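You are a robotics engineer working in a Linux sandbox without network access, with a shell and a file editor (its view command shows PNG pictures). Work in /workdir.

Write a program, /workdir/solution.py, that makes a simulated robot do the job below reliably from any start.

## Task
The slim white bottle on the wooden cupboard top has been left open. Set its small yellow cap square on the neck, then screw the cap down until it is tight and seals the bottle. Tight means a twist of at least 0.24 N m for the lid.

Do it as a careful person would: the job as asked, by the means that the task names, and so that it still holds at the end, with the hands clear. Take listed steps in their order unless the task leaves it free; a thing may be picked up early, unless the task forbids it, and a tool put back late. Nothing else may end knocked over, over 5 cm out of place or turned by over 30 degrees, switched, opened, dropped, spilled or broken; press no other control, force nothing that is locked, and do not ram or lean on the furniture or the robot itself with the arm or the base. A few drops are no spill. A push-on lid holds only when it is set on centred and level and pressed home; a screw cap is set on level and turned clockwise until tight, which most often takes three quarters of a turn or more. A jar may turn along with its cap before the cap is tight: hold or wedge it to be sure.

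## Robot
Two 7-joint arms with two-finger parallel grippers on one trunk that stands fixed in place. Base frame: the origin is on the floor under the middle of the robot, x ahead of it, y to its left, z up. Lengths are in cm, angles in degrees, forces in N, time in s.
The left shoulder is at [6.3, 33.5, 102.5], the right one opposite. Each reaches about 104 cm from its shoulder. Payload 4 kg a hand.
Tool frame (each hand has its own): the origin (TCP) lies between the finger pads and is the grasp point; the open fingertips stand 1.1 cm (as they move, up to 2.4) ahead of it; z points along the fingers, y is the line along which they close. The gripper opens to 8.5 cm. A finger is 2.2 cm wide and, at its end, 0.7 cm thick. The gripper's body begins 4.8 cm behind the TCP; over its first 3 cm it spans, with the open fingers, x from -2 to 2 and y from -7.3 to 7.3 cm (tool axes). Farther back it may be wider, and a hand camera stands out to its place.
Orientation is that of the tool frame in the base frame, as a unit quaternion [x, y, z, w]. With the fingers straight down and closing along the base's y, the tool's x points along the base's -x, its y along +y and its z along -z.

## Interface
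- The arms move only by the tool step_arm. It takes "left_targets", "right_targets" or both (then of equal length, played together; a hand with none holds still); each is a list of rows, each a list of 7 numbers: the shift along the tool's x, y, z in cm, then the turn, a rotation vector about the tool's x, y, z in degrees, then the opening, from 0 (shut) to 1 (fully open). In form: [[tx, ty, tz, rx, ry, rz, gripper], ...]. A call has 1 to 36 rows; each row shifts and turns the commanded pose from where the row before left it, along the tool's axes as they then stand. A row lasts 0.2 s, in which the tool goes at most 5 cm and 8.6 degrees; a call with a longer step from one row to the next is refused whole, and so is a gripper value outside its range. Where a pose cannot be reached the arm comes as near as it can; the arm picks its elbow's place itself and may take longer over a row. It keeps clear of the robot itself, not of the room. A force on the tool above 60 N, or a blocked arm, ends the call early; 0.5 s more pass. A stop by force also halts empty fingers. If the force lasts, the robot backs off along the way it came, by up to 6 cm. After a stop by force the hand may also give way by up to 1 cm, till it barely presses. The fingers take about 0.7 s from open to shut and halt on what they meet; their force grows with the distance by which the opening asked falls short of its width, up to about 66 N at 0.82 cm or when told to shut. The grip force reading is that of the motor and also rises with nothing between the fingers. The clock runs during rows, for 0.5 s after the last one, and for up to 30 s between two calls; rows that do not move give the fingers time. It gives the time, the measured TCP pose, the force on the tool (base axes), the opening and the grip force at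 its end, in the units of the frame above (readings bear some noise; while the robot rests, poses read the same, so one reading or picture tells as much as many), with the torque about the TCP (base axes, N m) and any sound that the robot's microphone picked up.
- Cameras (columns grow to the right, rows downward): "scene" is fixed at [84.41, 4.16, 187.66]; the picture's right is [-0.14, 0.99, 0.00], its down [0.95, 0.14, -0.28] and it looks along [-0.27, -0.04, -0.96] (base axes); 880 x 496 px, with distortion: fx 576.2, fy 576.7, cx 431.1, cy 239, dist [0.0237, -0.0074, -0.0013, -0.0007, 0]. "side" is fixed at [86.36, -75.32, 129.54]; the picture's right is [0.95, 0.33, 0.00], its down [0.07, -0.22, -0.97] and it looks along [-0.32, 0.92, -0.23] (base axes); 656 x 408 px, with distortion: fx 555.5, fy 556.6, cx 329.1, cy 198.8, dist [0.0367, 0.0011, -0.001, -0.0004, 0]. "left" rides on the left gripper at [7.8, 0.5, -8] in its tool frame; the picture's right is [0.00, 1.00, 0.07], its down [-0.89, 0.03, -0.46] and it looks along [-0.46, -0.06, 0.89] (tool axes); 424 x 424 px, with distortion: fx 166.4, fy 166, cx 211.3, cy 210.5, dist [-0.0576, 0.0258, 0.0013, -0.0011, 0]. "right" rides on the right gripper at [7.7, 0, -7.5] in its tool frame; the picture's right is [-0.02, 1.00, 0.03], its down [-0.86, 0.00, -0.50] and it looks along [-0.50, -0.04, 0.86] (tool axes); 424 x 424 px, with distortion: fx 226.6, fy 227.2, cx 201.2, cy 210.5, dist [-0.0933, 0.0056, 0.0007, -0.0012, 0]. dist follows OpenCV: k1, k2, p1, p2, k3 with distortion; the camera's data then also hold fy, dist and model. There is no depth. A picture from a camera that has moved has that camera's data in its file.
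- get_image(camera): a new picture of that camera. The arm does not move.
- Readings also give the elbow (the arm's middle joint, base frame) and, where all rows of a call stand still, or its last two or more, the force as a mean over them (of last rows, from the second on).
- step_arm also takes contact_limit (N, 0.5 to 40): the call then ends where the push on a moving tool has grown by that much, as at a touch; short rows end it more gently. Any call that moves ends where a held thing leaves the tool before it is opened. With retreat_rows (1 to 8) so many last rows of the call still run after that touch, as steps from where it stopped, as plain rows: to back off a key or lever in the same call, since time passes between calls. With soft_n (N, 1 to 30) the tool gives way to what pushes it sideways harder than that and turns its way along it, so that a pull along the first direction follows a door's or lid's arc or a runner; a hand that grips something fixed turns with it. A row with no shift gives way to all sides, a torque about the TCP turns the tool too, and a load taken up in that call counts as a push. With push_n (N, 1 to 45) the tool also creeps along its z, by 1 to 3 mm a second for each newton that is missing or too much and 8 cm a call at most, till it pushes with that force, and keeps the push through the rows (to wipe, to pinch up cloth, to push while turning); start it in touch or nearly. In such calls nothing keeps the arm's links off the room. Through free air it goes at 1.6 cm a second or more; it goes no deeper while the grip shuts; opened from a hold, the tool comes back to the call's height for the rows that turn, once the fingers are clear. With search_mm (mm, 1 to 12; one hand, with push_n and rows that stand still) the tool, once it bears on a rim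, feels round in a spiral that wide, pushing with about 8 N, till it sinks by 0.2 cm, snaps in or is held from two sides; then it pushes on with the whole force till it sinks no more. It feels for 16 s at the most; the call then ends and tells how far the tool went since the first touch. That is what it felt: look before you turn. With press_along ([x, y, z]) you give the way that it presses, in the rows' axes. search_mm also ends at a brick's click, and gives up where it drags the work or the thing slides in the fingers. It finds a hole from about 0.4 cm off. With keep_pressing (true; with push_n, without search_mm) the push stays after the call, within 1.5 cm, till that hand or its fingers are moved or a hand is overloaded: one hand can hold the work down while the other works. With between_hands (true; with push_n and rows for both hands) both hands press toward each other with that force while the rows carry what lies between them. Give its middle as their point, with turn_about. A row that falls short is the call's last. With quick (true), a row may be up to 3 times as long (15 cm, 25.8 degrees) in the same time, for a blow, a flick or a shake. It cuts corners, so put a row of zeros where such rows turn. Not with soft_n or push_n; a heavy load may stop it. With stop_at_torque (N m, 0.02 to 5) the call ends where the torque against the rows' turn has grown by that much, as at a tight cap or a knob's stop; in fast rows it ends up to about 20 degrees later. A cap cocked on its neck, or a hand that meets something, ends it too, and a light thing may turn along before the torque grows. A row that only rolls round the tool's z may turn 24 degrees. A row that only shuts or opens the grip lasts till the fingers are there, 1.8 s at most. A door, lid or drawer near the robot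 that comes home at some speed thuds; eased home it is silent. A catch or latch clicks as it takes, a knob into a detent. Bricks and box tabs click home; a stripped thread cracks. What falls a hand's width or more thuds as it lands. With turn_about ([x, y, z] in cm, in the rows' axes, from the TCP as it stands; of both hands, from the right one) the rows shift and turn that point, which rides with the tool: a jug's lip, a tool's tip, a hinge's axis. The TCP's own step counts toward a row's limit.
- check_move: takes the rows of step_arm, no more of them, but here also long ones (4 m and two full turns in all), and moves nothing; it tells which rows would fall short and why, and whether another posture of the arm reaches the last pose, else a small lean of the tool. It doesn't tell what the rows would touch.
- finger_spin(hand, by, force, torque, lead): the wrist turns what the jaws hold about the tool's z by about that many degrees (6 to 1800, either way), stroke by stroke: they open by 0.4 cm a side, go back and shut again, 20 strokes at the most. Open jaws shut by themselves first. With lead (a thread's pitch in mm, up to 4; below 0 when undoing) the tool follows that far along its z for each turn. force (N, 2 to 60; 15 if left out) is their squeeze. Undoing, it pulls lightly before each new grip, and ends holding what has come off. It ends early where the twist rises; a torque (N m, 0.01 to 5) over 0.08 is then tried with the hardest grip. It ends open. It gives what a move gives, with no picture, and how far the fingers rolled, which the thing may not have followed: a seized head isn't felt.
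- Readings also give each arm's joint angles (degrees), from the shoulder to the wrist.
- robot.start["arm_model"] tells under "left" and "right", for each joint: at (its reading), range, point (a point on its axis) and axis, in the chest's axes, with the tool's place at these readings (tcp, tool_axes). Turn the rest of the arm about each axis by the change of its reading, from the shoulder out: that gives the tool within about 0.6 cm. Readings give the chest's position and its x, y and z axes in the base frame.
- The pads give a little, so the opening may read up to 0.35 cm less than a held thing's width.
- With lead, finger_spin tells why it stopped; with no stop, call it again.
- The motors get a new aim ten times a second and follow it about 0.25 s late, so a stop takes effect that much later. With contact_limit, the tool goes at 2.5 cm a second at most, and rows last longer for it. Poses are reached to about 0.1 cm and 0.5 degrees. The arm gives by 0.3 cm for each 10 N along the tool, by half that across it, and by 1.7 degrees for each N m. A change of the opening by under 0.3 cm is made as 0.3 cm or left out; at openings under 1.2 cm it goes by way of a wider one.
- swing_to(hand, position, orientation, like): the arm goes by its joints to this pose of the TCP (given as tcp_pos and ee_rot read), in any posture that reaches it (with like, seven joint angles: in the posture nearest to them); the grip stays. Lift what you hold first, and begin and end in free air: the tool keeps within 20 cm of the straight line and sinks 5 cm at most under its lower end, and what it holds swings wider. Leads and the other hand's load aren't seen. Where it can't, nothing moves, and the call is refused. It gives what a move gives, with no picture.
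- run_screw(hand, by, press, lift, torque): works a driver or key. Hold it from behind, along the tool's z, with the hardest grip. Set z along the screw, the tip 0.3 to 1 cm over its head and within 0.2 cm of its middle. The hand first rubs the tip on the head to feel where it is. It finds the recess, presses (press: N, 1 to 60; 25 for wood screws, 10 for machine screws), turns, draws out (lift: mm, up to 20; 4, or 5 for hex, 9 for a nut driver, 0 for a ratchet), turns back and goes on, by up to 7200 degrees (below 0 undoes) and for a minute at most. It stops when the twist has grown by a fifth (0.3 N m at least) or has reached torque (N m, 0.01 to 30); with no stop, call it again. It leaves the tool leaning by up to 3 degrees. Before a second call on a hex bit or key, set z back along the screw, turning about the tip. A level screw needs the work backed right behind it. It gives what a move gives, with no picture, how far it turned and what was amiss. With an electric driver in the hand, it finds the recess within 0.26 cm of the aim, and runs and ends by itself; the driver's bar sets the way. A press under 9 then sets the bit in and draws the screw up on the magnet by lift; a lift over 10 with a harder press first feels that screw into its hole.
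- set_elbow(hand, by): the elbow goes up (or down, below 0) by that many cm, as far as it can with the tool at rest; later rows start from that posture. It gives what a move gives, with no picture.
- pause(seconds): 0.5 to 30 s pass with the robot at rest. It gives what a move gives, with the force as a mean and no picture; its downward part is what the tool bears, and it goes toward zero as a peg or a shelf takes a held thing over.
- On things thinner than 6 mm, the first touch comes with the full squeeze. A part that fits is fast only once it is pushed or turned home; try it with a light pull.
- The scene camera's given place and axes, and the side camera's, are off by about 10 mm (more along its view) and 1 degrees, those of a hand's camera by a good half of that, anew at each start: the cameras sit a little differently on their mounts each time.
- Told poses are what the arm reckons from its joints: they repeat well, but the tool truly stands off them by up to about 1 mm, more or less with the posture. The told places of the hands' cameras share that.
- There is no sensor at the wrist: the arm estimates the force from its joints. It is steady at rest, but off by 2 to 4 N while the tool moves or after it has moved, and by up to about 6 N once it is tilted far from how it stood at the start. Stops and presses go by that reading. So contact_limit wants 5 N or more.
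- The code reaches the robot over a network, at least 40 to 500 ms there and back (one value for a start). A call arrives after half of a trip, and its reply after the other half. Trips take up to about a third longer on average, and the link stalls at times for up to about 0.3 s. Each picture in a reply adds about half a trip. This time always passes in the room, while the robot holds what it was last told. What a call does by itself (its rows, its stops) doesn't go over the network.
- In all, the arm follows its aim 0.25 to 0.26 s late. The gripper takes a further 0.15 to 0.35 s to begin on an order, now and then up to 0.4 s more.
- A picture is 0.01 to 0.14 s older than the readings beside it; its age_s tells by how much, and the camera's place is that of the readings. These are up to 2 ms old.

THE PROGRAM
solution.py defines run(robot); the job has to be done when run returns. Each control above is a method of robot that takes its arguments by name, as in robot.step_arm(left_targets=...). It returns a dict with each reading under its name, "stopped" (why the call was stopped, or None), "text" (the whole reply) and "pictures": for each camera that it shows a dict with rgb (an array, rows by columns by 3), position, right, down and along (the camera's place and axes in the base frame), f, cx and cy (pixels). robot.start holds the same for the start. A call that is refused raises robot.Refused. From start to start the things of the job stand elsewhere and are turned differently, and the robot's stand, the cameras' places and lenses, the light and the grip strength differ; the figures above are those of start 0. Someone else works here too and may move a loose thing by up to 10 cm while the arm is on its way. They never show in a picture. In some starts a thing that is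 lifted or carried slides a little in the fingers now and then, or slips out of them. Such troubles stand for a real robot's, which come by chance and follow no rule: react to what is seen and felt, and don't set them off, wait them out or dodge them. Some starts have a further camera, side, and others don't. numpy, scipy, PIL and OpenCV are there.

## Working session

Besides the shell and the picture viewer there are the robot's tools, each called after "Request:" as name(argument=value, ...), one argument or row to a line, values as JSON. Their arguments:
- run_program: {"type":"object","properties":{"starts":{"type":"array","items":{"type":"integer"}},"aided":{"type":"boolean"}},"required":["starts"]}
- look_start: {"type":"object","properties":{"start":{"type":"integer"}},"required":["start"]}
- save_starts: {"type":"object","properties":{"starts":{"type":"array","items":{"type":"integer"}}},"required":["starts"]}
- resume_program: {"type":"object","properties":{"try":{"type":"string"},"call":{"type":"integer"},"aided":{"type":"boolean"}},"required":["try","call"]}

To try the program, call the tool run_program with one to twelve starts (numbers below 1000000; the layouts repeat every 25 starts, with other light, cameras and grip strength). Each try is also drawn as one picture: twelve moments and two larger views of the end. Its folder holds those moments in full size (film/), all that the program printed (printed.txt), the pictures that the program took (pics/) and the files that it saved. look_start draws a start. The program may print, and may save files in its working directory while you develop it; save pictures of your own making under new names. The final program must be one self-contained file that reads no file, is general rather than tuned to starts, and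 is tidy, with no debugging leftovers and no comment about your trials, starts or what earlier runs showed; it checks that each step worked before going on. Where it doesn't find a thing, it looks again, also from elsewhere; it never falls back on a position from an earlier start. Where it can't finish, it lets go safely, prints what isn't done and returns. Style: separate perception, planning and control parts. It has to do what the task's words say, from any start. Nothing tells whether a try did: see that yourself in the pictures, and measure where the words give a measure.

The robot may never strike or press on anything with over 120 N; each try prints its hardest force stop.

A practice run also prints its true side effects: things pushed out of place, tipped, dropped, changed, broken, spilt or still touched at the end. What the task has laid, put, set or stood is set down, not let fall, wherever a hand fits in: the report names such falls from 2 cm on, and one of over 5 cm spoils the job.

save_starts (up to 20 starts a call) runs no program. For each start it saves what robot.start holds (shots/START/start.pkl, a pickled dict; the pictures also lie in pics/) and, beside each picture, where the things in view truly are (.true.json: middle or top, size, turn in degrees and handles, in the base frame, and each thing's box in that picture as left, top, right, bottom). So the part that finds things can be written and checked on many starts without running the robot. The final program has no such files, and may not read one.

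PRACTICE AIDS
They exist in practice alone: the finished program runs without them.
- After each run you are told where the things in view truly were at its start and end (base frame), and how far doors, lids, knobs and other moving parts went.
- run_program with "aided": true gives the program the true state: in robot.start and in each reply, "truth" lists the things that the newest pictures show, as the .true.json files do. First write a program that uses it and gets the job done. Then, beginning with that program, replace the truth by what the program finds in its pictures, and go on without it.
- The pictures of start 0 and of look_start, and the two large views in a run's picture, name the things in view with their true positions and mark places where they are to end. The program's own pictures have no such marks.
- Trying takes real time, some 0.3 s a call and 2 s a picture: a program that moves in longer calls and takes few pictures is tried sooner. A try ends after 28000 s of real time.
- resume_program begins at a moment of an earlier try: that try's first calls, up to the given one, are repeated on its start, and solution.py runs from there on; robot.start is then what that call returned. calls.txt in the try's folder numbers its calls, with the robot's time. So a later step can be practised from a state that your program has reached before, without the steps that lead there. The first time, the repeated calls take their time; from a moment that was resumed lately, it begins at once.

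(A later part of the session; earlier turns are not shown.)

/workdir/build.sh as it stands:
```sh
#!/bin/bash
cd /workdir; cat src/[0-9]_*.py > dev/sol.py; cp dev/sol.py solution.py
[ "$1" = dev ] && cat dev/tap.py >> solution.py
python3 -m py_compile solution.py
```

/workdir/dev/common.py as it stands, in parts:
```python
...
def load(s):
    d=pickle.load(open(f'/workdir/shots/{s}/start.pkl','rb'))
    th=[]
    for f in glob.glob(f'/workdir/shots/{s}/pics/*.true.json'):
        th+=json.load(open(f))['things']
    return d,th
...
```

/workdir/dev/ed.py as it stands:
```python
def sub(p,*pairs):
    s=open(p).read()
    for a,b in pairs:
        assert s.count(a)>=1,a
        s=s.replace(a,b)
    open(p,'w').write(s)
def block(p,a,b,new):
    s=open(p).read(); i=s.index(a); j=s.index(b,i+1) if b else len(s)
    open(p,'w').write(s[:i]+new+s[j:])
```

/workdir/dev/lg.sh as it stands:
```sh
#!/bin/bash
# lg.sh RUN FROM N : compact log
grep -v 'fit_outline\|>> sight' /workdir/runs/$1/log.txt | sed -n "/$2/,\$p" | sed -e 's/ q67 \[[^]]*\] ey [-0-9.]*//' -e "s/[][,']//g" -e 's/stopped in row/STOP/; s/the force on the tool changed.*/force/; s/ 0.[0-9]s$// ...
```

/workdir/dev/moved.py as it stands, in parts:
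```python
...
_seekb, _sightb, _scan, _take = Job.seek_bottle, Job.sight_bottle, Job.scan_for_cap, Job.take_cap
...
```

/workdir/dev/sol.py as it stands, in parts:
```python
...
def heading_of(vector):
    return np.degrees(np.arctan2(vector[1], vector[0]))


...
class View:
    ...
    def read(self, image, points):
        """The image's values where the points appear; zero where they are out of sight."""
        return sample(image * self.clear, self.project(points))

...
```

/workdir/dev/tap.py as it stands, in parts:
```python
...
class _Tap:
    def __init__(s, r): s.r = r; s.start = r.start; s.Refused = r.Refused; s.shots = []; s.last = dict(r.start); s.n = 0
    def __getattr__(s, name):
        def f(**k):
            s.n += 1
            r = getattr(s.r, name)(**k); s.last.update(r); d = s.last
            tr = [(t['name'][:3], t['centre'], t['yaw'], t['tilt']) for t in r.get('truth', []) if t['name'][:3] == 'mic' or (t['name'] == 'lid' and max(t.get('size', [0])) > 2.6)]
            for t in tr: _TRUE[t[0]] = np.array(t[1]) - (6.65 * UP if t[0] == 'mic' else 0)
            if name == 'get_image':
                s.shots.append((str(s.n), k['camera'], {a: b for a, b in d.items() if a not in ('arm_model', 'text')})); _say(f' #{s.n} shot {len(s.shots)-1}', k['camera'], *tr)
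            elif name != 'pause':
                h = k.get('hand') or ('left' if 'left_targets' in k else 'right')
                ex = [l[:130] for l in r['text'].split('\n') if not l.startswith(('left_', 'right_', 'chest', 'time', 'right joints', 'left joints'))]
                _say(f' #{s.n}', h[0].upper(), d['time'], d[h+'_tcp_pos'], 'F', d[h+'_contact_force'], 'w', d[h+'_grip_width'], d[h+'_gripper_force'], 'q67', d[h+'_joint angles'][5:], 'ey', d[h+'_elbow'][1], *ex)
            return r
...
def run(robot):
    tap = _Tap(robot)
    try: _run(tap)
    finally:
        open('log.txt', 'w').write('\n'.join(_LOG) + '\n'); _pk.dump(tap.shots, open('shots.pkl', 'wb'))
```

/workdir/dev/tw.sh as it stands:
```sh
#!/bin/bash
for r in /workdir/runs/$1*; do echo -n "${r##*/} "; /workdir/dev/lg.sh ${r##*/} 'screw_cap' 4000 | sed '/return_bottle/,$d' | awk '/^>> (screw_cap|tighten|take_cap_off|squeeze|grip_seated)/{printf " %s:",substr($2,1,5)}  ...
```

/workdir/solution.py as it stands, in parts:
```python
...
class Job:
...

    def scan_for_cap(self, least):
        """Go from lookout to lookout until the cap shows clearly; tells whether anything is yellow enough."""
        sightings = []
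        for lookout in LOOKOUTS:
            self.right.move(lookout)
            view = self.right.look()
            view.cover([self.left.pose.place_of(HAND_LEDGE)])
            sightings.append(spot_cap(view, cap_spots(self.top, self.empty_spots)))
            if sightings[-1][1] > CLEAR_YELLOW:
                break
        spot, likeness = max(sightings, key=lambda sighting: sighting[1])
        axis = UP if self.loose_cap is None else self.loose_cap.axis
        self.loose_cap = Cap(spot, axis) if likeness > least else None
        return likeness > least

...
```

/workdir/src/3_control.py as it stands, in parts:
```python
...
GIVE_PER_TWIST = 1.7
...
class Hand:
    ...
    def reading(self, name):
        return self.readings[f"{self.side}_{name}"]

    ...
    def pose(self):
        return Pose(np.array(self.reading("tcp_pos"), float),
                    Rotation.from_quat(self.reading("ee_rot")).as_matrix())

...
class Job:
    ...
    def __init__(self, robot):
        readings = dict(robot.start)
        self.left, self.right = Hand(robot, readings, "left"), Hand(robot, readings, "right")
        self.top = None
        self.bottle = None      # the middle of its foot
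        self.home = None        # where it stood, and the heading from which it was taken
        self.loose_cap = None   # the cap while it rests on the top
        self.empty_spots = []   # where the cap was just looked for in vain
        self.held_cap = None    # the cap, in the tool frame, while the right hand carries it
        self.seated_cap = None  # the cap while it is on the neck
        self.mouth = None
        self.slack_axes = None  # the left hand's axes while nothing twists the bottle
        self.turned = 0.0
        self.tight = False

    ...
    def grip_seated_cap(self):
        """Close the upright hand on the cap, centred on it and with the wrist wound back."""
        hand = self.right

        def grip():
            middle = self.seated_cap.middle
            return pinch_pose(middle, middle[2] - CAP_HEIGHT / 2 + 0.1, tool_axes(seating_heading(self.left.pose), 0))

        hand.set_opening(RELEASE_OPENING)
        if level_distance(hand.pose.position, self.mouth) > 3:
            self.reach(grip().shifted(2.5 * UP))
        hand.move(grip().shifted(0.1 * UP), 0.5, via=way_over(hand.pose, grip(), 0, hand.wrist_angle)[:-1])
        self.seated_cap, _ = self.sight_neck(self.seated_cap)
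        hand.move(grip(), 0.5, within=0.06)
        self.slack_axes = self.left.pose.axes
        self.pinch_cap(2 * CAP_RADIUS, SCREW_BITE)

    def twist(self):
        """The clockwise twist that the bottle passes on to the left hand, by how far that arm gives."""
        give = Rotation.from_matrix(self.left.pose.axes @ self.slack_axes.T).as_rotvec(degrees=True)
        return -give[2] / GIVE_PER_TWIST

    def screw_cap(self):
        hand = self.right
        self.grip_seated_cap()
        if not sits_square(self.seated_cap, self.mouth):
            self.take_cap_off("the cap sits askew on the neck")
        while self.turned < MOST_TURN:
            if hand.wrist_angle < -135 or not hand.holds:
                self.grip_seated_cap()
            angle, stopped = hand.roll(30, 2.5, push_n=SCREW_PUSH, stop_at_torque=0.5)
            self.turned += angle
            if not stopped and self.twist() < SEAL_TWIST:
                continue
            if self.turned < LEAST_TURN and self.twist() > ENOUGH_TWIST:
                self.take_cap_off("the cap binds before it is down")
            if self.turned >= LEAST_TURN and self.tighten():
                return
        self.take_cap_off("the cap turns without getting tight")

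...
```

```bash
cd /workdir && python3 dev/chk.py 043; dev/tw.sh 043; dev/lg.sh 043_start123 '>> tighten' 14; cat runs/043_start123/printed.txt | tail -5
```

```text
043_start100 b [88.2 -4.3] c [ 75.6 -13.3] bslide 0.2 inhand [-0.  -0.1  0. ] tilt 1 looks 1  seat [0.  0.  0.6] 0
043_start101 b [59.6  2.6] c [71.6 -1.7] bslide 0.1 0.2 inhand [-0.2 -0.1  0.1] tilt 0 looks 1  seat [0.  0.1 0.6] 0
043_start119 b [63.5  8.8] c [74.3  6.5] bslide 0.1 0.1 0.1 inhand [-0.1 -0.2  0. ] tilt 1 looks 1  seat [ 0.1 -0.1  0.5] 1
043_start123 b [89.   8.1] c [77.3 -8.9] bslide 0.1 inhand [ 0.1 -0.2  0. ] tilt 0 looks 1  seat [-0.  -0.   0.6] 0
043_start142 b [81.3  9.3] c [63.8 -5.1] bslide 0.2 inhand [-0.1 -0.1  0. ] tilt 0 looks 1  seat [ 0.  -0.   0.6] 0
043_start145 b [59.3  5.5] c [69.2  4.7] bslide 0.1 0.1 inhand [ 0.  -0.1  0. ] tilt 1 looks 1  seat [0.  0.  0.6] 0
043_start165 b [83.9  4. ] c [75.4  4.8] bslide 0.1 0.1 inhand [-0.  -0.1  0.1] tilt 0 looks 1  seat [ 0.1 -0.   0.6] 1
043_start179 b [71.5 -2.5] c [70.1 -9.2] bslide 0.1 0.2 inhand [-0.1 -0.1 -0. ] tilt 1 looks 1 SEARCH seat [ 0.1 -0.2  0.6] 1
043_start185 b [77.8 10.8] c [71.  -1.7] bslide 0.2 0.1 inhand [-0.1 -0.1  0.1] tilt 1 looks 1 SEARCH seat [ 0.1 -0.2  0.6] 0
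043_start198 b [88.5  8.2] c [77.1 -9.2] bslide 0.1 inhand [-0.1 -0.1  0. ] tilt 1 looks 1  seat [0.  0.  0.6] 1
043_start211 b [ 87.5 -18.8] c [ 70.5 -20.8] bslide 0.1 inhand [-0.1  0.   0.4] tilt 2 looks 1  seat [0.  0.  0.6] 1
043_start239 b [67.4 -1.2] c [70.5 -8.3] bslide 0.1 inhand [ 0.1 -0.2  0. ] tilt 1 looks 1  seat [ 0.  -0.   0.6] 0
043_start100  screw: grip_: -.04 -.04 .00 .07 .02 .00 -.00 .00 .11 S tight: .36 .57 -.06
043_start101  screw: grip_: .04 .00 .04 .05 .00 .05 .01 -.01 .11 S tight: .51 .02
043_start119  screw: grip_: .02 .02 .02 .02 -.00 .02 .06 .03 .13 S tight: .53 -.02
043_start123  screw: grip_: .07 .06 .06 .06 .06 .11 .11 .06 .21 tight: .24 .49 .11
043_start142  screw: grip_: -.00 -.00 -.00 -.00 -.00 -.07 -.00 -.07 -.00 S tight: .34 .59 .15
043_start145  screw: grip_: .07 .11 .00 .00 .06 -.00 .02 .02 .11 S tight: .32 .49 .07
043_start165  screw: grip_: -.00 -.04 .03 -.00 .02 .06 .02 .02 .06 S tight: .51 -.02
043_start179  screw: grip_: .00 .01 -.01 .01 .01 .05 -.00 .00 .06 S tight: .13 .55 -.04
043_start185  screw: grip_: .05 .01 .01 .05 -.02 -.00 .04 .04 .00 S tight: .34 .55 -.08
043_start198  screw: grip_: -.04 .00 -.00 -.04 -.00 .00 -.06 .00 -.00 S tight: .41 .41 .53 .02
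043_start211  screw: grip_: .05 .12 .01 .12 .06 .09 .07 .07 .00 S tight: -.00 .47 -.07
043_start239  screw: grip_: .04 .06 .06 .06 -.01 .04 .04 .04 .11 S tight: .40 .53 -.02

>> tighten
 #75 R 161.7 60.13 -2.21 105.42 F -0.2 -0.1 -0.7 w 4.4 0.0
 #76 R 163.5 60.13 -2.21 105.43 F -0.1 -0.1 -0.4 w 2.72 55.5
 #77 R 164.6 60.13 -2.23 105.43 F -1.2 -0.8 6.3 w 2.72 55.7 tw 0.24
 #78 R 165.7 60.14 -2.23 105.43 F -2.1 -1.7 6.4 w 2.72 55.9 tw 0.49
 #79 R 167.7 60.12 -2.22 105.43 F -1.2 0.5 -0.7 w 4.4 0.0 tw 0.11
  = tighten True
>> clear_right_hand
 #80 R 169.3 60.12 -2.22 105.44 F -1.2 0.6 -0.8 w 5.2 0.1
>> reach
 #81 R 177.6 49.82 -11.83 127.5 F 0.8 0.9 0.2 w 5.2 0.0
 #82 R 178.8 50.03 -12.06 128.01 F -0.9 1.1 0.3 w 5.2 0.2
>> return_bottle
The cap is tight: 0.38 N m after 272 degrees.
Done: the bottle stands closed in its place.
```

```bash
cd /workdir && ls runs/043_start123; sed -n 74,80p runs/043_start123/calls.txt | cut -c1-400; awk 'length>120{print FILENAME": "FNR": "length}' src/*.py; python3 - <<'EOF'
import re,ast
s=open('/workdir/dev/sol.py').read()
t=ast.parse(s)
names=set()
for n in ast.walk(t):
    if isinstance(n,(ast.FunctionDef,ast.ClassDef)): names.add(n.name)
for n in t.body:
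    if isinstance(n,ast.Assign):
        for x in ast.walk(n.targets[0]):
            if isinstance(x,ast.Name): names.add(x.id)
    if isinstance(n,(ast.Import,ast.ImportFrom)):
        names|={a.asname or a.name for a in n.names}
print([n for n in names if len(re.findall(r'\b'+n+r'\b',s))<2])
EOF
python3 -m pyflakes dev/sol.py 2>&1 | head; cat dev/moved.py
```

```text
calls.txt
film
film.png
log.txt
pics
printed.txt
shots.pkl
solution.py
74 159.6 s step_arm
75 161.7 s step_arm
76 163.5 s step_arm
77 164.6 s step_arm
78 165.7 s step_arm
79 167.7 s step_arm
80 169.3 s step_arm
[]
python3.13: No module named pyflakes


# ---- development add-on: a wrong belief stands in for a moved thing ----
def _rng(self): 
    if not hasattr(self, 'rng'): self.rng = np.random.default_rng(int(abs(self.right.robot.start['right_tcp_pos'][0]) * 1000))
    return self.rng
_seekb, _sightb, _scan, _take = Job.seek_bottle, Job.sight_bottle, Job.scan_for_cap, Job.take_cap
def seek_bottle(self):
    _seekb(self)
    if not hasattr(self, 'skip'):
        r = _rng(self); self.skip = r.integers(0, 3)
        h = easy_hold_heading(self.bottle) + 180 + r.uniform(-1, 1) * [180, 70, 40][self.skip]
        d = r.uniform(2, 10) * level_direction(h); self.bottle = self.bottle + d; print('TEST bottle belief off', d, 'until stage', self.skip)
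def sight_bottle(self):
    if self.skip > 0: self.skip -= 1; return
    _sightb(self)
def scan_for_cap(self):
    ok = _scan(self)
    if not hasattr(self, 'mode'):
        r = _rng(self); self.mode = r.integers(0, 3); self.d = r.uniform(2, 10) * level_direction(r.uniform(0, 360)); print('TEST cap belief off', self.d, 'mode', self.mode)
        if self.mode == 0: self.loose_cap.middle += self.d; self.mode = -1
    return ok
def take_cap(self, a, b):
    if self.mode > 0:
        self.loose_cap.middle += self.d; self.blind = 2 * (self.mode - 1); self.mode = -1
        if best_pinch(cap_pinches(self.loose_cap, self.top), self.left.pose)[0] > 15: self.loose_cap.middle -= 2 * self.d
        a = b = self.plan_pinch().axes
    _take(self, a, b)
_sightc = Job.sight_cap
def sight_cap(self, view):
    if getattr(self, 'blind', 0) > 0: self.blind -= 1; return self.loose_cap
    return _sightc(self, view)
Job.seek_bottle, Job.sight_bottle, Job.scan_for_cap, Job.take_cap, Job.sight_cap = seek_bottle, sight_bottle, scan_for_cap, take_cap, sight_cap
```

```bash
cd /workdir/dev && cat > e51.py <<'EOF'
from ed import *
sub('/workdir/dev/moved.py',
('''def scan_for_cap(self):
    ok = _scan(self)
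    if not hasattr(self, 'mode'):''','''def scan_for_cap(self, least):
    ok = _scan(self, least)
    if ok and not hasattr(self, 'mode'):'''))
sub('/workdir/dev/tap.py',
('''            elif name != 'pause':
''','''            elif name != 'pause':
                s.tq.append((s.n, d['left_ft_torque'], d['right_ft_torque'], d['left_contact_force'], d['right_gripper_force']))
'''),
("s.shots = [];","s.shots = []; s.tq = [];"),
("_pk.dump(tap.shots, open('shots.pkl', 'wb'))","_pk.dump(tap.shots, open('shots.pkl', 'wb')); _pk.dump(tap.tq, open('tq.pkl', 'wb'))"))
EOF
python3 e51.py && cd .. && ./build.sh dev && cat dev/moved.py >> solution.py && echo ok
```

```text
ok
```

Request:
run_program(
  starts=[102,103,104,105,106,107,112,116],
  aided=true,
)

```text
start 102: the program ran to its end; ended at 193 s after 110 calls; force stops 0; side effects: none; picture: runs/044_start102/film.png
truly, at the start (base frame, cm): micellar water bottle middle [67.0, 5.4, 97.3], turned 44.0 degrees; teaspoon middle [66.4, -25.9, 91.3], turned 172.0 degrees; mug middle [68.0, -35.2, 95.4], turned -40.0 degrees; lid middle [77.4, 24.4, 98.1], turned -121.0 degrees; lid middle [78.3, 17.6, 98.1], turned -78.0 degrees; lid middle [74.5, -7.2, 91.5], turned 95.0 degrees; oil dropper bottle middle [77.4, 24.4, 94.6], turned -121.0 degrees; oil dropper bottle middle [78.3, 17.6, 94.6], turned -78.0 degrees
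truly, at the end (base frame, cm): micellar water bottle middle [67.0, 5.3, 97.3], turned 43.0 degrees; lid middle [67.0, 5.3, 103.4], turned -179.0 degrees; lid middle [78.3, 17.6, 98.1], turned -78.0 degrees; lid middle [77.4, 24.4, 98.1], turned -121.0 degrees; oil dropper bottle middle [78.3, 17.6, 94.6], turned -78.0 degrees; oil dropper bottle middle [77.4, 24.4, 94.6], turned -121.0 degrees; scent diffuser mist key middle [77.7, 37.2, 94.3], slid to -0.0 (shut 0.0, open 0.2); scent diffuser lid middle [85.7, 40.6, 103.4], turned to -0.0 degrees (shut 0.0, open 80.0); scent diffuser middle [83.9, 40.5, 95.8], turned -87.0 degrees; teaspoon middle [66.4, -25.9, 91.3], turned 172.0 degrees; mug middle [68.0, -35.2, 95.4], turned -40.0 degrees; camomile box middle [97.4, 22.9, 145.6], turned -90.0 degrees
truly, parts that move: scent diffuser mist key slides from 0 (shut) to 2 (open) mm: -0 at the start, -0 to -0 on the way, -0 at the end; scent diffuser lid turns from 0 (shut) to 80 (open) degrees: -0 at the start, -0 to -0 on the way, -0 at the end
TEST bottle belief off [-5.65  1.98  0.  ] until stage 2
TEST cap belief off [1.12 3.95 0.  ] mode 1
Trying again: the cap is not where it was
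The cap is tight: 0.47 N m after 273 degrees.
Done: the bottle stands closed in its place.

start 103: the program ran to its end; ended at 211 s after 115 calls; force stops 0; side effects: none; picture: runs/044_start103/film.png
truly, at the start (base frame, cm): micellar water bottle middle [56.9, -15.5, 97.7], turned -128.0 degrees; teaspoon middle [56.1, -35.9, 91.7], turned -180.0 degrees; mug middle [54.4, -45.6, 95.8], turned -80.0 degrees
truly, at the end (base frame, cm): micellar water bottle middle [56.9, -15.6, 97.7], turned -136.0 degrees; lid middle [56.9, -15.6, 103.8], turned 134.0 degrees; lid middle [81.0, 6.0, 98.5], turned -82.0 degrees; lid middle [82.9, 10.8, 98.5], turned -151.0 degrees; oil dropper bottle middle [81.0, 6.0, 95.0], turned -82.0 degrees; oil dropper bottle middle [82.9, 10.8, 95.0], turned -151.0 degrees; scent diffuser mist key middle [84.3, 24.7, 94.7], slid to -0.0 (shut 0.0, open 0.2); scent diffuser lid middle [92.8, 26.7, 103.8], turned to -0.0 degrees (shut 0.0, open 80.0); scent diffuser middle [91.1, 26.9, 96.2], turned -96.0 degrees; teaspoon middle [56.1, -35.9, 91.7], turned -180.0 degrees
truly, parts that move: scent diffuser mist key slides from 0 (shut) to 2 (open) mm: -0 at the start, -0 to -0 on the way, -0 at the end; scent diffuser lid turns from 0 (shut) to 80 (open) degrees: -0 at the start, -0 to -0 on the way, -0 at the end
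TEST bottle belief off [-2.15  3.69  0.  ] until stage 2
TEST cap belief off [8.36 0.17 0.  ] mode 0
Trying again: the cap is not where it was
The cap is tight: 0.38 N m after 278 degrees.
Done: the bottle stands closed in its place.

start 104: the program ran to its end; ended at 234 s after 141 calls; force stops 0; side effects: none; picture: runs/044_start104/film.png
truly, at the start (base frame, cm): micellar water bottle middle [71.8, -2.4, 98.2], turned -174.0 degrees; mug middle [64.3, -42.1, 96.3], turned -53.0 degrees; teaspoon middle [71.3, -28.8, 92.3], turned -178.0 degrees; lid middle [70.1, -9.2, 92.5], turned 43.0 degrees
truly, at the end (base frame, cm): micellar water bottle middle [71.8, -2.4, 98.2], turned -179.0 degrees; lid middle [71.8, -2.4, 104.3], turned 131.0 degrees; lid middle [90.1, 17.7, 99.0], turned -31.0 degrees; lid middle [91.1, 10.9, 99.0], turned -113.0 degrees; scent diffuser mist key middle [83.1, 30.7, 95.3], slid to -0.0 (shut 0.0, open 0.2); oil dropper bottle middle [90.1, 17.7, 95.6], turned -31.0 degrees; oil dropper bottle middle [91.1, 10.9, 95.6], turned -113.0 degrees; scent diffuser lid middle [91.2, 33.9, 104.4], turned to -0.0 degrees (shut 0.0, open 80.0); scent diffuser middle [89.4, 33.9, 96.8], turned -89.0 degrees; teaspoon middle [71.3, -28.8, 92.3], turned -178.0 degrees
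truly, parts that move: scent diffuser mist key slides from 0 (shut) to 2 (open) mm: -0 at the start, -0 to -0 on the way, -0 at the end; scent diffuser lid turns from 0 (shut) to 80 (open) degrees: -0 at the start, -0 to -0 on the way, -0 at the end
TEST bottle belief off [-6.47  5.01  0.  ] until stage 0
Trying again: the bottle is not where it was
TEST cap belief off [-0.39 -8.26  0.  ] mode 0
Trying again: the cap is not where it was
The cap is tight: 0.51 N m after 272 degrees.
Done: the bottle stands closed in its place.

start 105: the program ran to its end; ended at 265 s after 129 calls; force stops 0; side effects: none; picture: runs/044_start105/film.png
truly, at the start (base frame, cm): micellar water bottle middle [84.3, -19.4, 96.9], turned -2.0 degrees; teaspoon middle [62.5, -38.1, 90.9], turned 139.0 degrees
truly, at the end (base frame, cm): micellar water bottle middle [84.4, -19.3, 96.9], turned -1.0 degrees; scent diffuser mist key middle [85.2, 25.2, 93.9], slid to -0.0 (shut 0.0, open 0.2); scent diffuser lid middle [93.3, 28.3, 103.0], turned to -0.0 degrees (shut 0.0, open 80.0); scent diffuser middle [91.6, 28.3, 95.4], turned -89.0 degrees; lid middle [84.4, -19.3, 103.0], turned -179.0 degrees; lid middle [100.3, 7.9, 97.7], turned -49.0 degrees; lid middle [100.6, 2.8, 97.7], turned -95.0 degrees; oil dropper bottle middle [100.3, 7.9, 94.2], turned -49.0 degrees; oil dropper bottle middle [100.6, 2.8, 94.2], turned -95.0 degrees
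truly, parts that move: scent diffuser mist key slides from 0 (shut) to 2 (open) mm: -0 at the start, -0 to -0 on the way, -0 at the end; scent diffuser lid turns from 0 (shut) to 80 (open) degrees: -0 at the start, -0 to -0 on the way, -0 at the end
TEST bottle belief off [-4.5   0.25  0.  ] until stage 2
Trying again: the bottle is not where it was
TEST cap belief off [-4.32  1.42  0.  ] mode 1
Trying again: the cap is not where it was
The cap is tight: 0.51 N m after 273 degrees.
Done: the bottle stands closed in its place.

start 106: the program ran to its end; ended at 249 s after 125 calls; force stops 0; side effects: none; picture: runs/044_start106/film.png
truly, at the start (base frame, cm): micellar water bottle middle [89.9, -15.8, 97.3], turned 10.0 degrees; teaspoon middle [59.2, -30.1, 91.4], turned 158.0 degrees; mug middle [60.4, -45.7, 95.4], turned -98.0 degrees
truly, at the end (base frame, cm): micellar water bottle middle [89.9, -15.8, 97.3], turned 10.0 degrees; scent diffuser mist key middle [84.3, 28.2, 94.4], slid to -0.0 (shut 0.0, open 0.2); scent diffuser lid middle [92.7, 30.7, 103.5], turned to -0.0 degrees (shut 0.0, open 80.0); scent diffuser middle [90.9, 30.8, 95.9], turned -93.0 degrees; lid middle [99.1, 9.4, 98.1], turned -57.0 degrees; lid middle [98.3, 3.8, 98.1], turned -77.0 degrees; teaspoon middle [59.2, -30.1, 91.4], turned 158.0 degrees; lid middle [89.9, -15.8, 103.4], turned -179.0 degrees; oil dropper bottle middle [99.1, 9.4, 94.7], turned -57.0 degrees; oil dropper bottle middle [98.3, 3.8, 94.7], turned -77.0 degrees
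truly, parts that move: scent diffuser mist key slides from 0 (shut) to 2 (open) mm: -0 at the start, -0 to -0 on the way, -0 at the end; scent diffuser lid turns from 0 (shut) to 80 (open) degrees: -0 at the start, -0 to -0 on the way, -0 at the end
TEST bottle belief off [-7.66  6.15  0.  ] until stage 2
Trying again: the bottle is not where it was
TEST cap belief off [7.17 1.99 0.  ] mode 1
Trying again: the cap is not where it was
The cap is tight: 0.53 N m after 273 degrees.
Done: the bottle stands closed in its place.

start 107: the program ran to its end; ended at 276 s after 141 calls; force stops 0; side effects: none; picture: runs/044_start107/film.png
truly, at the start (base frame, cm): micellar water bottle middle [86.0, -21.0, 96.9], turned 83.0 degrees; teaspoon middle [62.1, -42.7, 91.0], turned -179.0 degrees
truly, at the end (base frame, cm): micellar water bottle middle [85.2, -20.2, 96.9], turned 92.0 degrees; scent diffuser mist key middle [86.2, 17.4, 94.0], slid to -0.0 (shut 0.0, open 0.2); scent diffuser lid middle [94.7, 19.7, 103.1], turned to -0.0 degrees (shut 0.0, open 80.0); scent diffuser middle [92.9, 19.8, 95.5], turned -95.0 degrees; lid middle [85.2, -20.2, 103.0], turned 147.0 degrees
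truly, parts that move: scent diffuser mist key slides from 0 (shut) to 2 (open) mm: -0 at the start, -0 to -0 on the way, -0 at the end; scent diffuser lid turns from 0 (shut) to 80 (open) degrees: -0 at the start, -0 to -0 on the way, -0 at the end
TEST bottle belief off [-2.84  6.59  0.  ] until stage 2
Trying again: the bottle is not where it was
TEST cap belief off [-2.25 -9.38  0.  ] mode 2
Trying again: the cap is not where it was
The cap is tight: 0.51 N m after 275 degrees.
Done: the bottle stands closed in its place.

start 112: the program ran to its end; ended at 326 s after 165 calls; force stops 0; side effects: none; picture: runs/044_start112/film.png
truly, at the start (base frame, cm): micellar water bottle middle [73.5, -3.8, 96.9], turned 40.0 degrees; teaspoon middle [63.5, -36.7, 91.0], turned 166.0 degrees; lid middle [75.1, -18.8, 91.2], turned 112.0 degrees
truly, at the end (base frame, cm): micellar water bottle middle [73.6, -3.9, 96.9], turned 38.0 degrees; lid middle [73.6, -3.9, 103.0], turned -151.0 degrees; scent diffuser mist key middle [86.9, 22.8, 94.0], slid to -0.0 (shut 0.0, open 0.2); scent diffuser lid middle [95.2, 25.5, 103.1], turned to -0.0 degrees (shut 0.0, open 80.0); scent diffuser middle [93.4, 25.6, 95.5], turned -92.0 degrees; lid middle [103.9, 8.1, 97.7], turned -69.0 degrees
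truly, parts that move: scent diffuser mist key slides from 0 (shut) to 2 (open) mm: -0 at the start, -0 to -0 on the way, -0 at the end; scent diffuser lid turns from 0 (shut) to 80 (open) degrees: -0 at the start, -0 to -0 on the way, -0 at the end
TEST bottle belief off [ 6.14 -0.44  0.  ] until stage 0
Trying again: the bottle is not where it was
TEST cap belief off [8.96 4.38 0.  ] mode 2
Trying again: the cap is not where it was
The cap is tight: 0.45 N m after 273 degrees.
Done: the bottle stands closed in its place.

start 116: the program ran to its end; ended at 336 s after 185 calls; force stops 0; side effects: none; picture: runs/044_start116/film.png
truly, at the start (base frame, cm): micellar water bottle middle [78.2, 10.3, 97.2], turned 29.0 degrees; teaspoon middle [67.8, -22.3, 91.3], turned -165.0 degrees; mug middle [62.0, -34.8, 95.3], turned -146.0 degrees
truly, at the end (base frame, cm): micellar water bottle middle [78.1, 10.4, 97.2], turned 34.0 degrees; lid middle [78.1, 10.4, 103.3], turned -147.0 degrees; lid middle [93.5, 12.9, 98.0], turned -49.0 degrees; lid middle [93.8, 19.4, 98.0], turned -103.0 degrees; scent diffuser mist key middle [77.5, 38.5, 94.3], slid to -0.0 (shut 0.0, open 0.2); oil dropper bottle middle [93.5, 12.9, 94.6], turned -49.0 degrees; scent diffuser lid middle [85.4, 42.2, 103.4], turned to -0.0 degrees (shut 0.0, open 80.0); oil dropper bottle middle [93.8, 19.4, 94.6], turned -103.0 degrees; scent diffuser middle [83.6, 42.0, 95.8], turned -85.0 degrees; teaspoon middle [67.8, -22.3, 91.3], turned -165.0 degrees; mug middle [62.0, -34.8, 95.3], turned -146.0 degrees
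truly, parts that move: scent diffuser mist key slides from 0 (shut) to 2 (open) mm: -0 at the start, -0 to -0 on the way, -0 at the end; scent diffuser lid turns from 0 (shut) to 80 (open) degrees: -0 at the start, -0 to -0 on the way, -0 at the end; kettle lid turns from 0 (shut) to 82 (open) degrees: -0 at the start, -0 to -0 on the way, -0 at the end; kettle switch turns from 0 (shut) to 14 (open) degrees: 0 at the start, 0 to 0 on the way, 0 at the end
TEST bottle belief off [-1.16  7.81  0.  ] until stage 0
Trying again: the bottle is not where it was
TEST cap belief off [-9.05  3.69  0.  ] mode 0
Trying again: the cap is not where it was
The cap is tight: 0.60 N m after 271 degrees.
Done: the bottle stands closed in its place.
```

```bash
cd /workdir/dev && cat > t30.py <<'EOF'
import glob,pickle,re,numpy as np
for r in sorted(glob.glob('/workdir/runs/044*')):
    tq={t[0]:t for t in pickle.load(open(r+'/tq.pkl','rb'))}
    L=open(r+'/log.txt').read().split('>> tighten')[-1].split('= tighten')[0]
    ns=[int(n) for n in re.findall(r'#(\d+) R',L)]; tw=re.findall(r'= twist (\S+)',L)
    l=np.array([tq[n][1][2] for n in ns]); rr=np.array([tq[n][2][2] for n in ns])
    print(r[-8:],'give',tw,'left',(l-l[0]).round(2)[1:],'right',(rr-rr[0]).round(2)[1:])
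EOF
python3 t30.py; ./lg.sh 044_start107 '>> return_bottle' 30
```

```text
start102 give ['0.47', '-0.00'] left [ 0.02 -0.37  0.07] right [-0.04  0.23 -0.16]
start103 give ['0.47', '0.08'] left [ 0.   -0.2   0.18] right [-0.01  0.29  0.01]
start104 give ['0.43', '0.51', '-0.02'] left [-0.01 -0.29 -0.36  0.1 ] right [0.03 0.48 0.56 0.09]
start105 give ['0.51', '-0.04'] left [-0.01 -0.36 -0.13] right [ 0.02  0.39 -0.04]
start106 give ['0.43', '0.53', '-0.11'] left [ 0.06 -0.35 -0.5  -0.11] right [0.06 0.46 0.61 0.  ]
start107 give ['0.43', '0.51', '-0.00'] left [ 0.03 -0.31 -0.35  0.01] right [ 0.01  0.35  0.46 -0.02]
start112 give ['0.43', '0.53', '0.08'] left [-0.01 -0.45 -0.49 -0.16] right [0.01 0.42 0.56 0.  ]
start116 give ['0.11', '0.07', '0.11', '0.11', '0.11', '0.11', '0.15', '0.11', '0.11', '0.07', '0.43', '0.60', '-0.00'] left [ 0.15 -0.01 -0.04 -0.07 -0.1  -0.06 -0.08 -0.1  -0.01 -0.01 -0.08 -0.34
 -0.27  0.16] right [-0.04 -0.03 -0.07 -0.09 -0.11 -0.1  -0.07 -0.06 -0.08 -0.07 -0.05  0.31
  0.41 -0.04]

>> return_bottle
  = plan_route ( 65.04 -12.05  90.23  85.98 -20.98  90.23)
>> carry_bottle
 #129 L 248.2 64.93 -11.99 98.95 F -4.0 -1.7 -4.3 w 4.45 35.0
 #130 L 258.4 86.05 -20.9 99.08 F -3.6 -2.2 -2.4 w 4.39 31.6
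>> straighten_bottle
 #131 shot 39 left (mic 85.2 -20.1 97.0 92.0 0) (lid 85.2 -20.1 103.1 147.0 0)
  = measure_bottle_tilt 0.00
 #132 L 261.6 86.01 -20.93 99.07 F -3.1 -2.0 -1.3 w 4.39 32.0 STOP 7  force
>> release_bottle
 #133 L 263.4 86.05 -20.95 99.07 F -3.5 -1.5 -2.0 w 8.53 0.0
 #134 shot 40 left (mic 85.2 -20.2 96.9 92.0 0) (lid 85.2 -20.2 103.0 147.0 0)
  = fit_bottle  85.4  -20.42  90.06
>> withdraw
 #135 L 265.1 86.05 -20.95 99.06 F -3.6 -1.7 -1.8 w 8.53 0.1
 #136 L 266.9 83.05 -18.24 99.12 F -2.9 -2.1 -2.5 w 8.53 0.0
 #137 L 268.8 80.92 -16.16 102.6 F -3.2 -2.3 -1.7 w 8.53 0.1
 #138 L 271.5 80.09 -15.59 109.57 F -3.3 -0.8 -2.7 w 8.53 0.2
 #139 L 274.8 64.08 14.07 116.9 F -2.8 -2.0 -1.4 w 8.53 0.1
>> check_result
 #140 shot 41 left (mic 85.2 -20.2 96.9 92.0 0) (lid 85.2 -20.2 103.0 147.0 0)
 #141 shot 42 right (mic 85.2 -20.2 96.9 92.0 0) (lid 85.2 -20.2 103.0 147.0 0)
  = shows_cap_on True
```

```bash
cd /workdir && grep -il 'crack\|strip' runs/*/log.txt runs/*/printed.txt 2>/dev/null | head; for r in runs/*/log.txt; do awk -v r=$r '/= twist/{if($3+0>m)m=$3+0} END{if(m>0.62)print r, m}' $r; done | sort -k2 -n | tail -12; grep -h 'N m' runs/0[0-2]*/printed.txt | sort | tail -8; grep -ho 'sound[^;]*' runs/04*/log.txt | cut -c1-60 | sort | uniq -c | sort -n | tail; ls runs | head -40 | tr '\n' ' '
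```

```text
runs/015_start13/log.txt 0.89
runs/014_start5/log.txt 0.91
runs/013_start21/log.txt 0.92
runs/029_start47/log.txt 0.92
runs/014_start8/log.txt 0.94
runs/030_start35/log.txt 0.96
runs/031_start52/log.txt 0.96
runs/014_start4/log.txt 0.97
runs/027_start10/log.txt 1.02
runs/029_start51/log.txt 1.02
runs/023_start3/log.txt 1.09
runs/023_start24/log.txt 1.12
The cap is tight: 0.80 N m after 272 degrees.
The cap is tight: 0.80 N m after 275 degrees.
The cap is tight: 0.81 N m after 273 degrees.
The cap is tight: 0.84 N m after 273 degrees.
The cap is tight: 0.85 N m after 276 degrees.
The cap is tight: 0.92 N m after 275 degrees.
The cap is tight: 0.98 N m after 275 degrees.
The cap is tight: 1.02 N m after 273 degrees.
003_start0 004_start0 005_start0 006_start0 007_start0 008_start0 009_start0 010_start0 011_start0 011_start1 012_start19 012_start21 012_start3 013_start0 013_start1 013_start21 014_start2 014_start4 014_start5 014_start6 014_start7 014_start8 015_start10 015_start11 015_start12 015_start13 015_start14 015_start15 015_start16 015_start17 015_start18 015_start20 015_start22 015_start9 016_start18 017_start11 018_start0 018_start10 018_start11 018_start18 
```

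```bash
cd /workdir/dev && cat > t31.py <<'EOF'
import glob,pickle,re,numpy as np
np.set_printoptions(linewidth=200)
for r in sorted(glob.glob('/workdir/runs/044*')):
    tq={t[0]:t for t in pickle.load(open(r+'/tq.pkl','rb'))}
    L=open(r+'/log.txt').read().split('>> screw_cap')[-1].split('>> tighten')[0].split('>> pinch_cap')[-1]
    ns=[int(n) for n in re.findall(r'#(\d+) R',L)]
    l=np.array([tq[n][1][2] for n in ns]); rr=np.array([tq[n][2][2] for n in ns])
    print(r[-8:],'left',l.round(2),'\n   right',rr.round(2), re.findall(r'stopped in row.*',L))
EOF
python3 t31.py
```

```text
start102 left [-0.12 -0.02 -0.01  0.    0.15  0.25  0.2   0.2   0.11 -0.12 -0.13] 
   right [-0.1  -0.08 -0.12 -0.12 -0.05 -0.06 -0.13 -0.27 -0.14 -0.02  0.15] ['stopped in row 3 (right hand): the torque grew by the amount asked; the commanded pose is now the measured one']
start103 left [-0.05 -0.18 -0.13  0.05  0.07 -0.08  0.   -0.14 -0.22 -0.27 -0.21] 
   right [-0.02 -0.16 -0.02 -0.03 -0.19 -0.11 -0.17 -0.07 -0.15 -0.1  -0.12] ['stopped in row 5 (right hand): the torque grew by the amount asked; the commanded pose is now the measured one']
start104 left [0.   0.36 0.12 0.15 0.32 0.23 0.38 0.37 0.25 0.25 0.01] 
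   right [ 0.21 -0.01  0.18 -0.1   0.03  0.07  0.06 -0.01  0.18 -0.1  -0.05] ['stopped in row 2 (right hand): the torque grew by the amount asked; the commanded pose is now the measured one']
start105 left [-0.16  0.19  0.18 -0.01  0.15  0.15 -0.05  0.   -0.06  0.01 -0.22] 
   right [0.04 0.18 0.05 0.09 0.1  0.08 0.04 0.14 0.11 0.04 0.25] ['stopped in row 3 (right hand): the torque grew by the amount asked; the commanded pose is now the measured one']
start106 left [-0.35 -0.33 -0.32 -0.25 -0.5  -0.17 -0.36 -0.2  -0.25 -0.23 -0.36] 
   right [-0.04  0.01  0.09  0.06 -0.02  0.09 -0.03  0.01 -0.02  0.09  0.24] ['stopped in row 3 (right hand): the torque grew by the amount asked; the commanded pose is now the measured one']
start107 left [0.44 0.61 0.45 0.55 0.63 0.67 0.42 0.36 0.53 0.39 0.47] 
   right [-0.24 -0.06  0.01 -0.06 -0.04 -0.07 -0.09 -0.22 -0.16  0.12 -0.06] ['stopped in row 3 (right hand): the torque grew by the amount asked; the commanded pose is now the measured one']
start112 left [0.03 0.15 0.29 0.13 0.2  0.35] 
   right [-0.09 -0.1  -0.01 -0.16 -0.18  0.07] []
start116 left [-0.39 -0.36 -0.47 -0.35 -0.33 -0.39] 
   right [-0.01  0.03  0.02  0.01  0.12  0.01] []
```

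```bash
cd /workdir/dev && cat > e52.py <<'EOF'
from ed import *
C='/workdir/src/3_control.py'
block(C,'    def twist(self):','    def screw_cap(self):','''    def strain(self):
        """The mean of three rough measures of a twist on the bottle: each arm's torque, and the left one's give."""
        give = heading_of(self.left.pose.axes[:, 2]) / GIVE_PER_TWIST
        return (self.right.reading("ft_torque")[2] - self.left.reading("ft_torque")[2] - give) / 3

    def twist(self):
        """The clockwise twist that the cap passes on to the bottle."""
        return self.strain() - self.slack_strain

''')
sub(C,("self.slack_axes = None  # the left hand's axes while nothing twists the bottle","self.slack_strain = 0.0"),
 ("self.slack_axes = self.left.pose.axes","self.slack_strain = self.strain()"))
EOF
python3 e52.py && cd .. && ./build.sh dev && sed -i "s#runs/044\*#runs/'+__import__('sys').argv[1]+'*#" dev/t30.py dev/t31.py && echo ok
```

```text
ok
```

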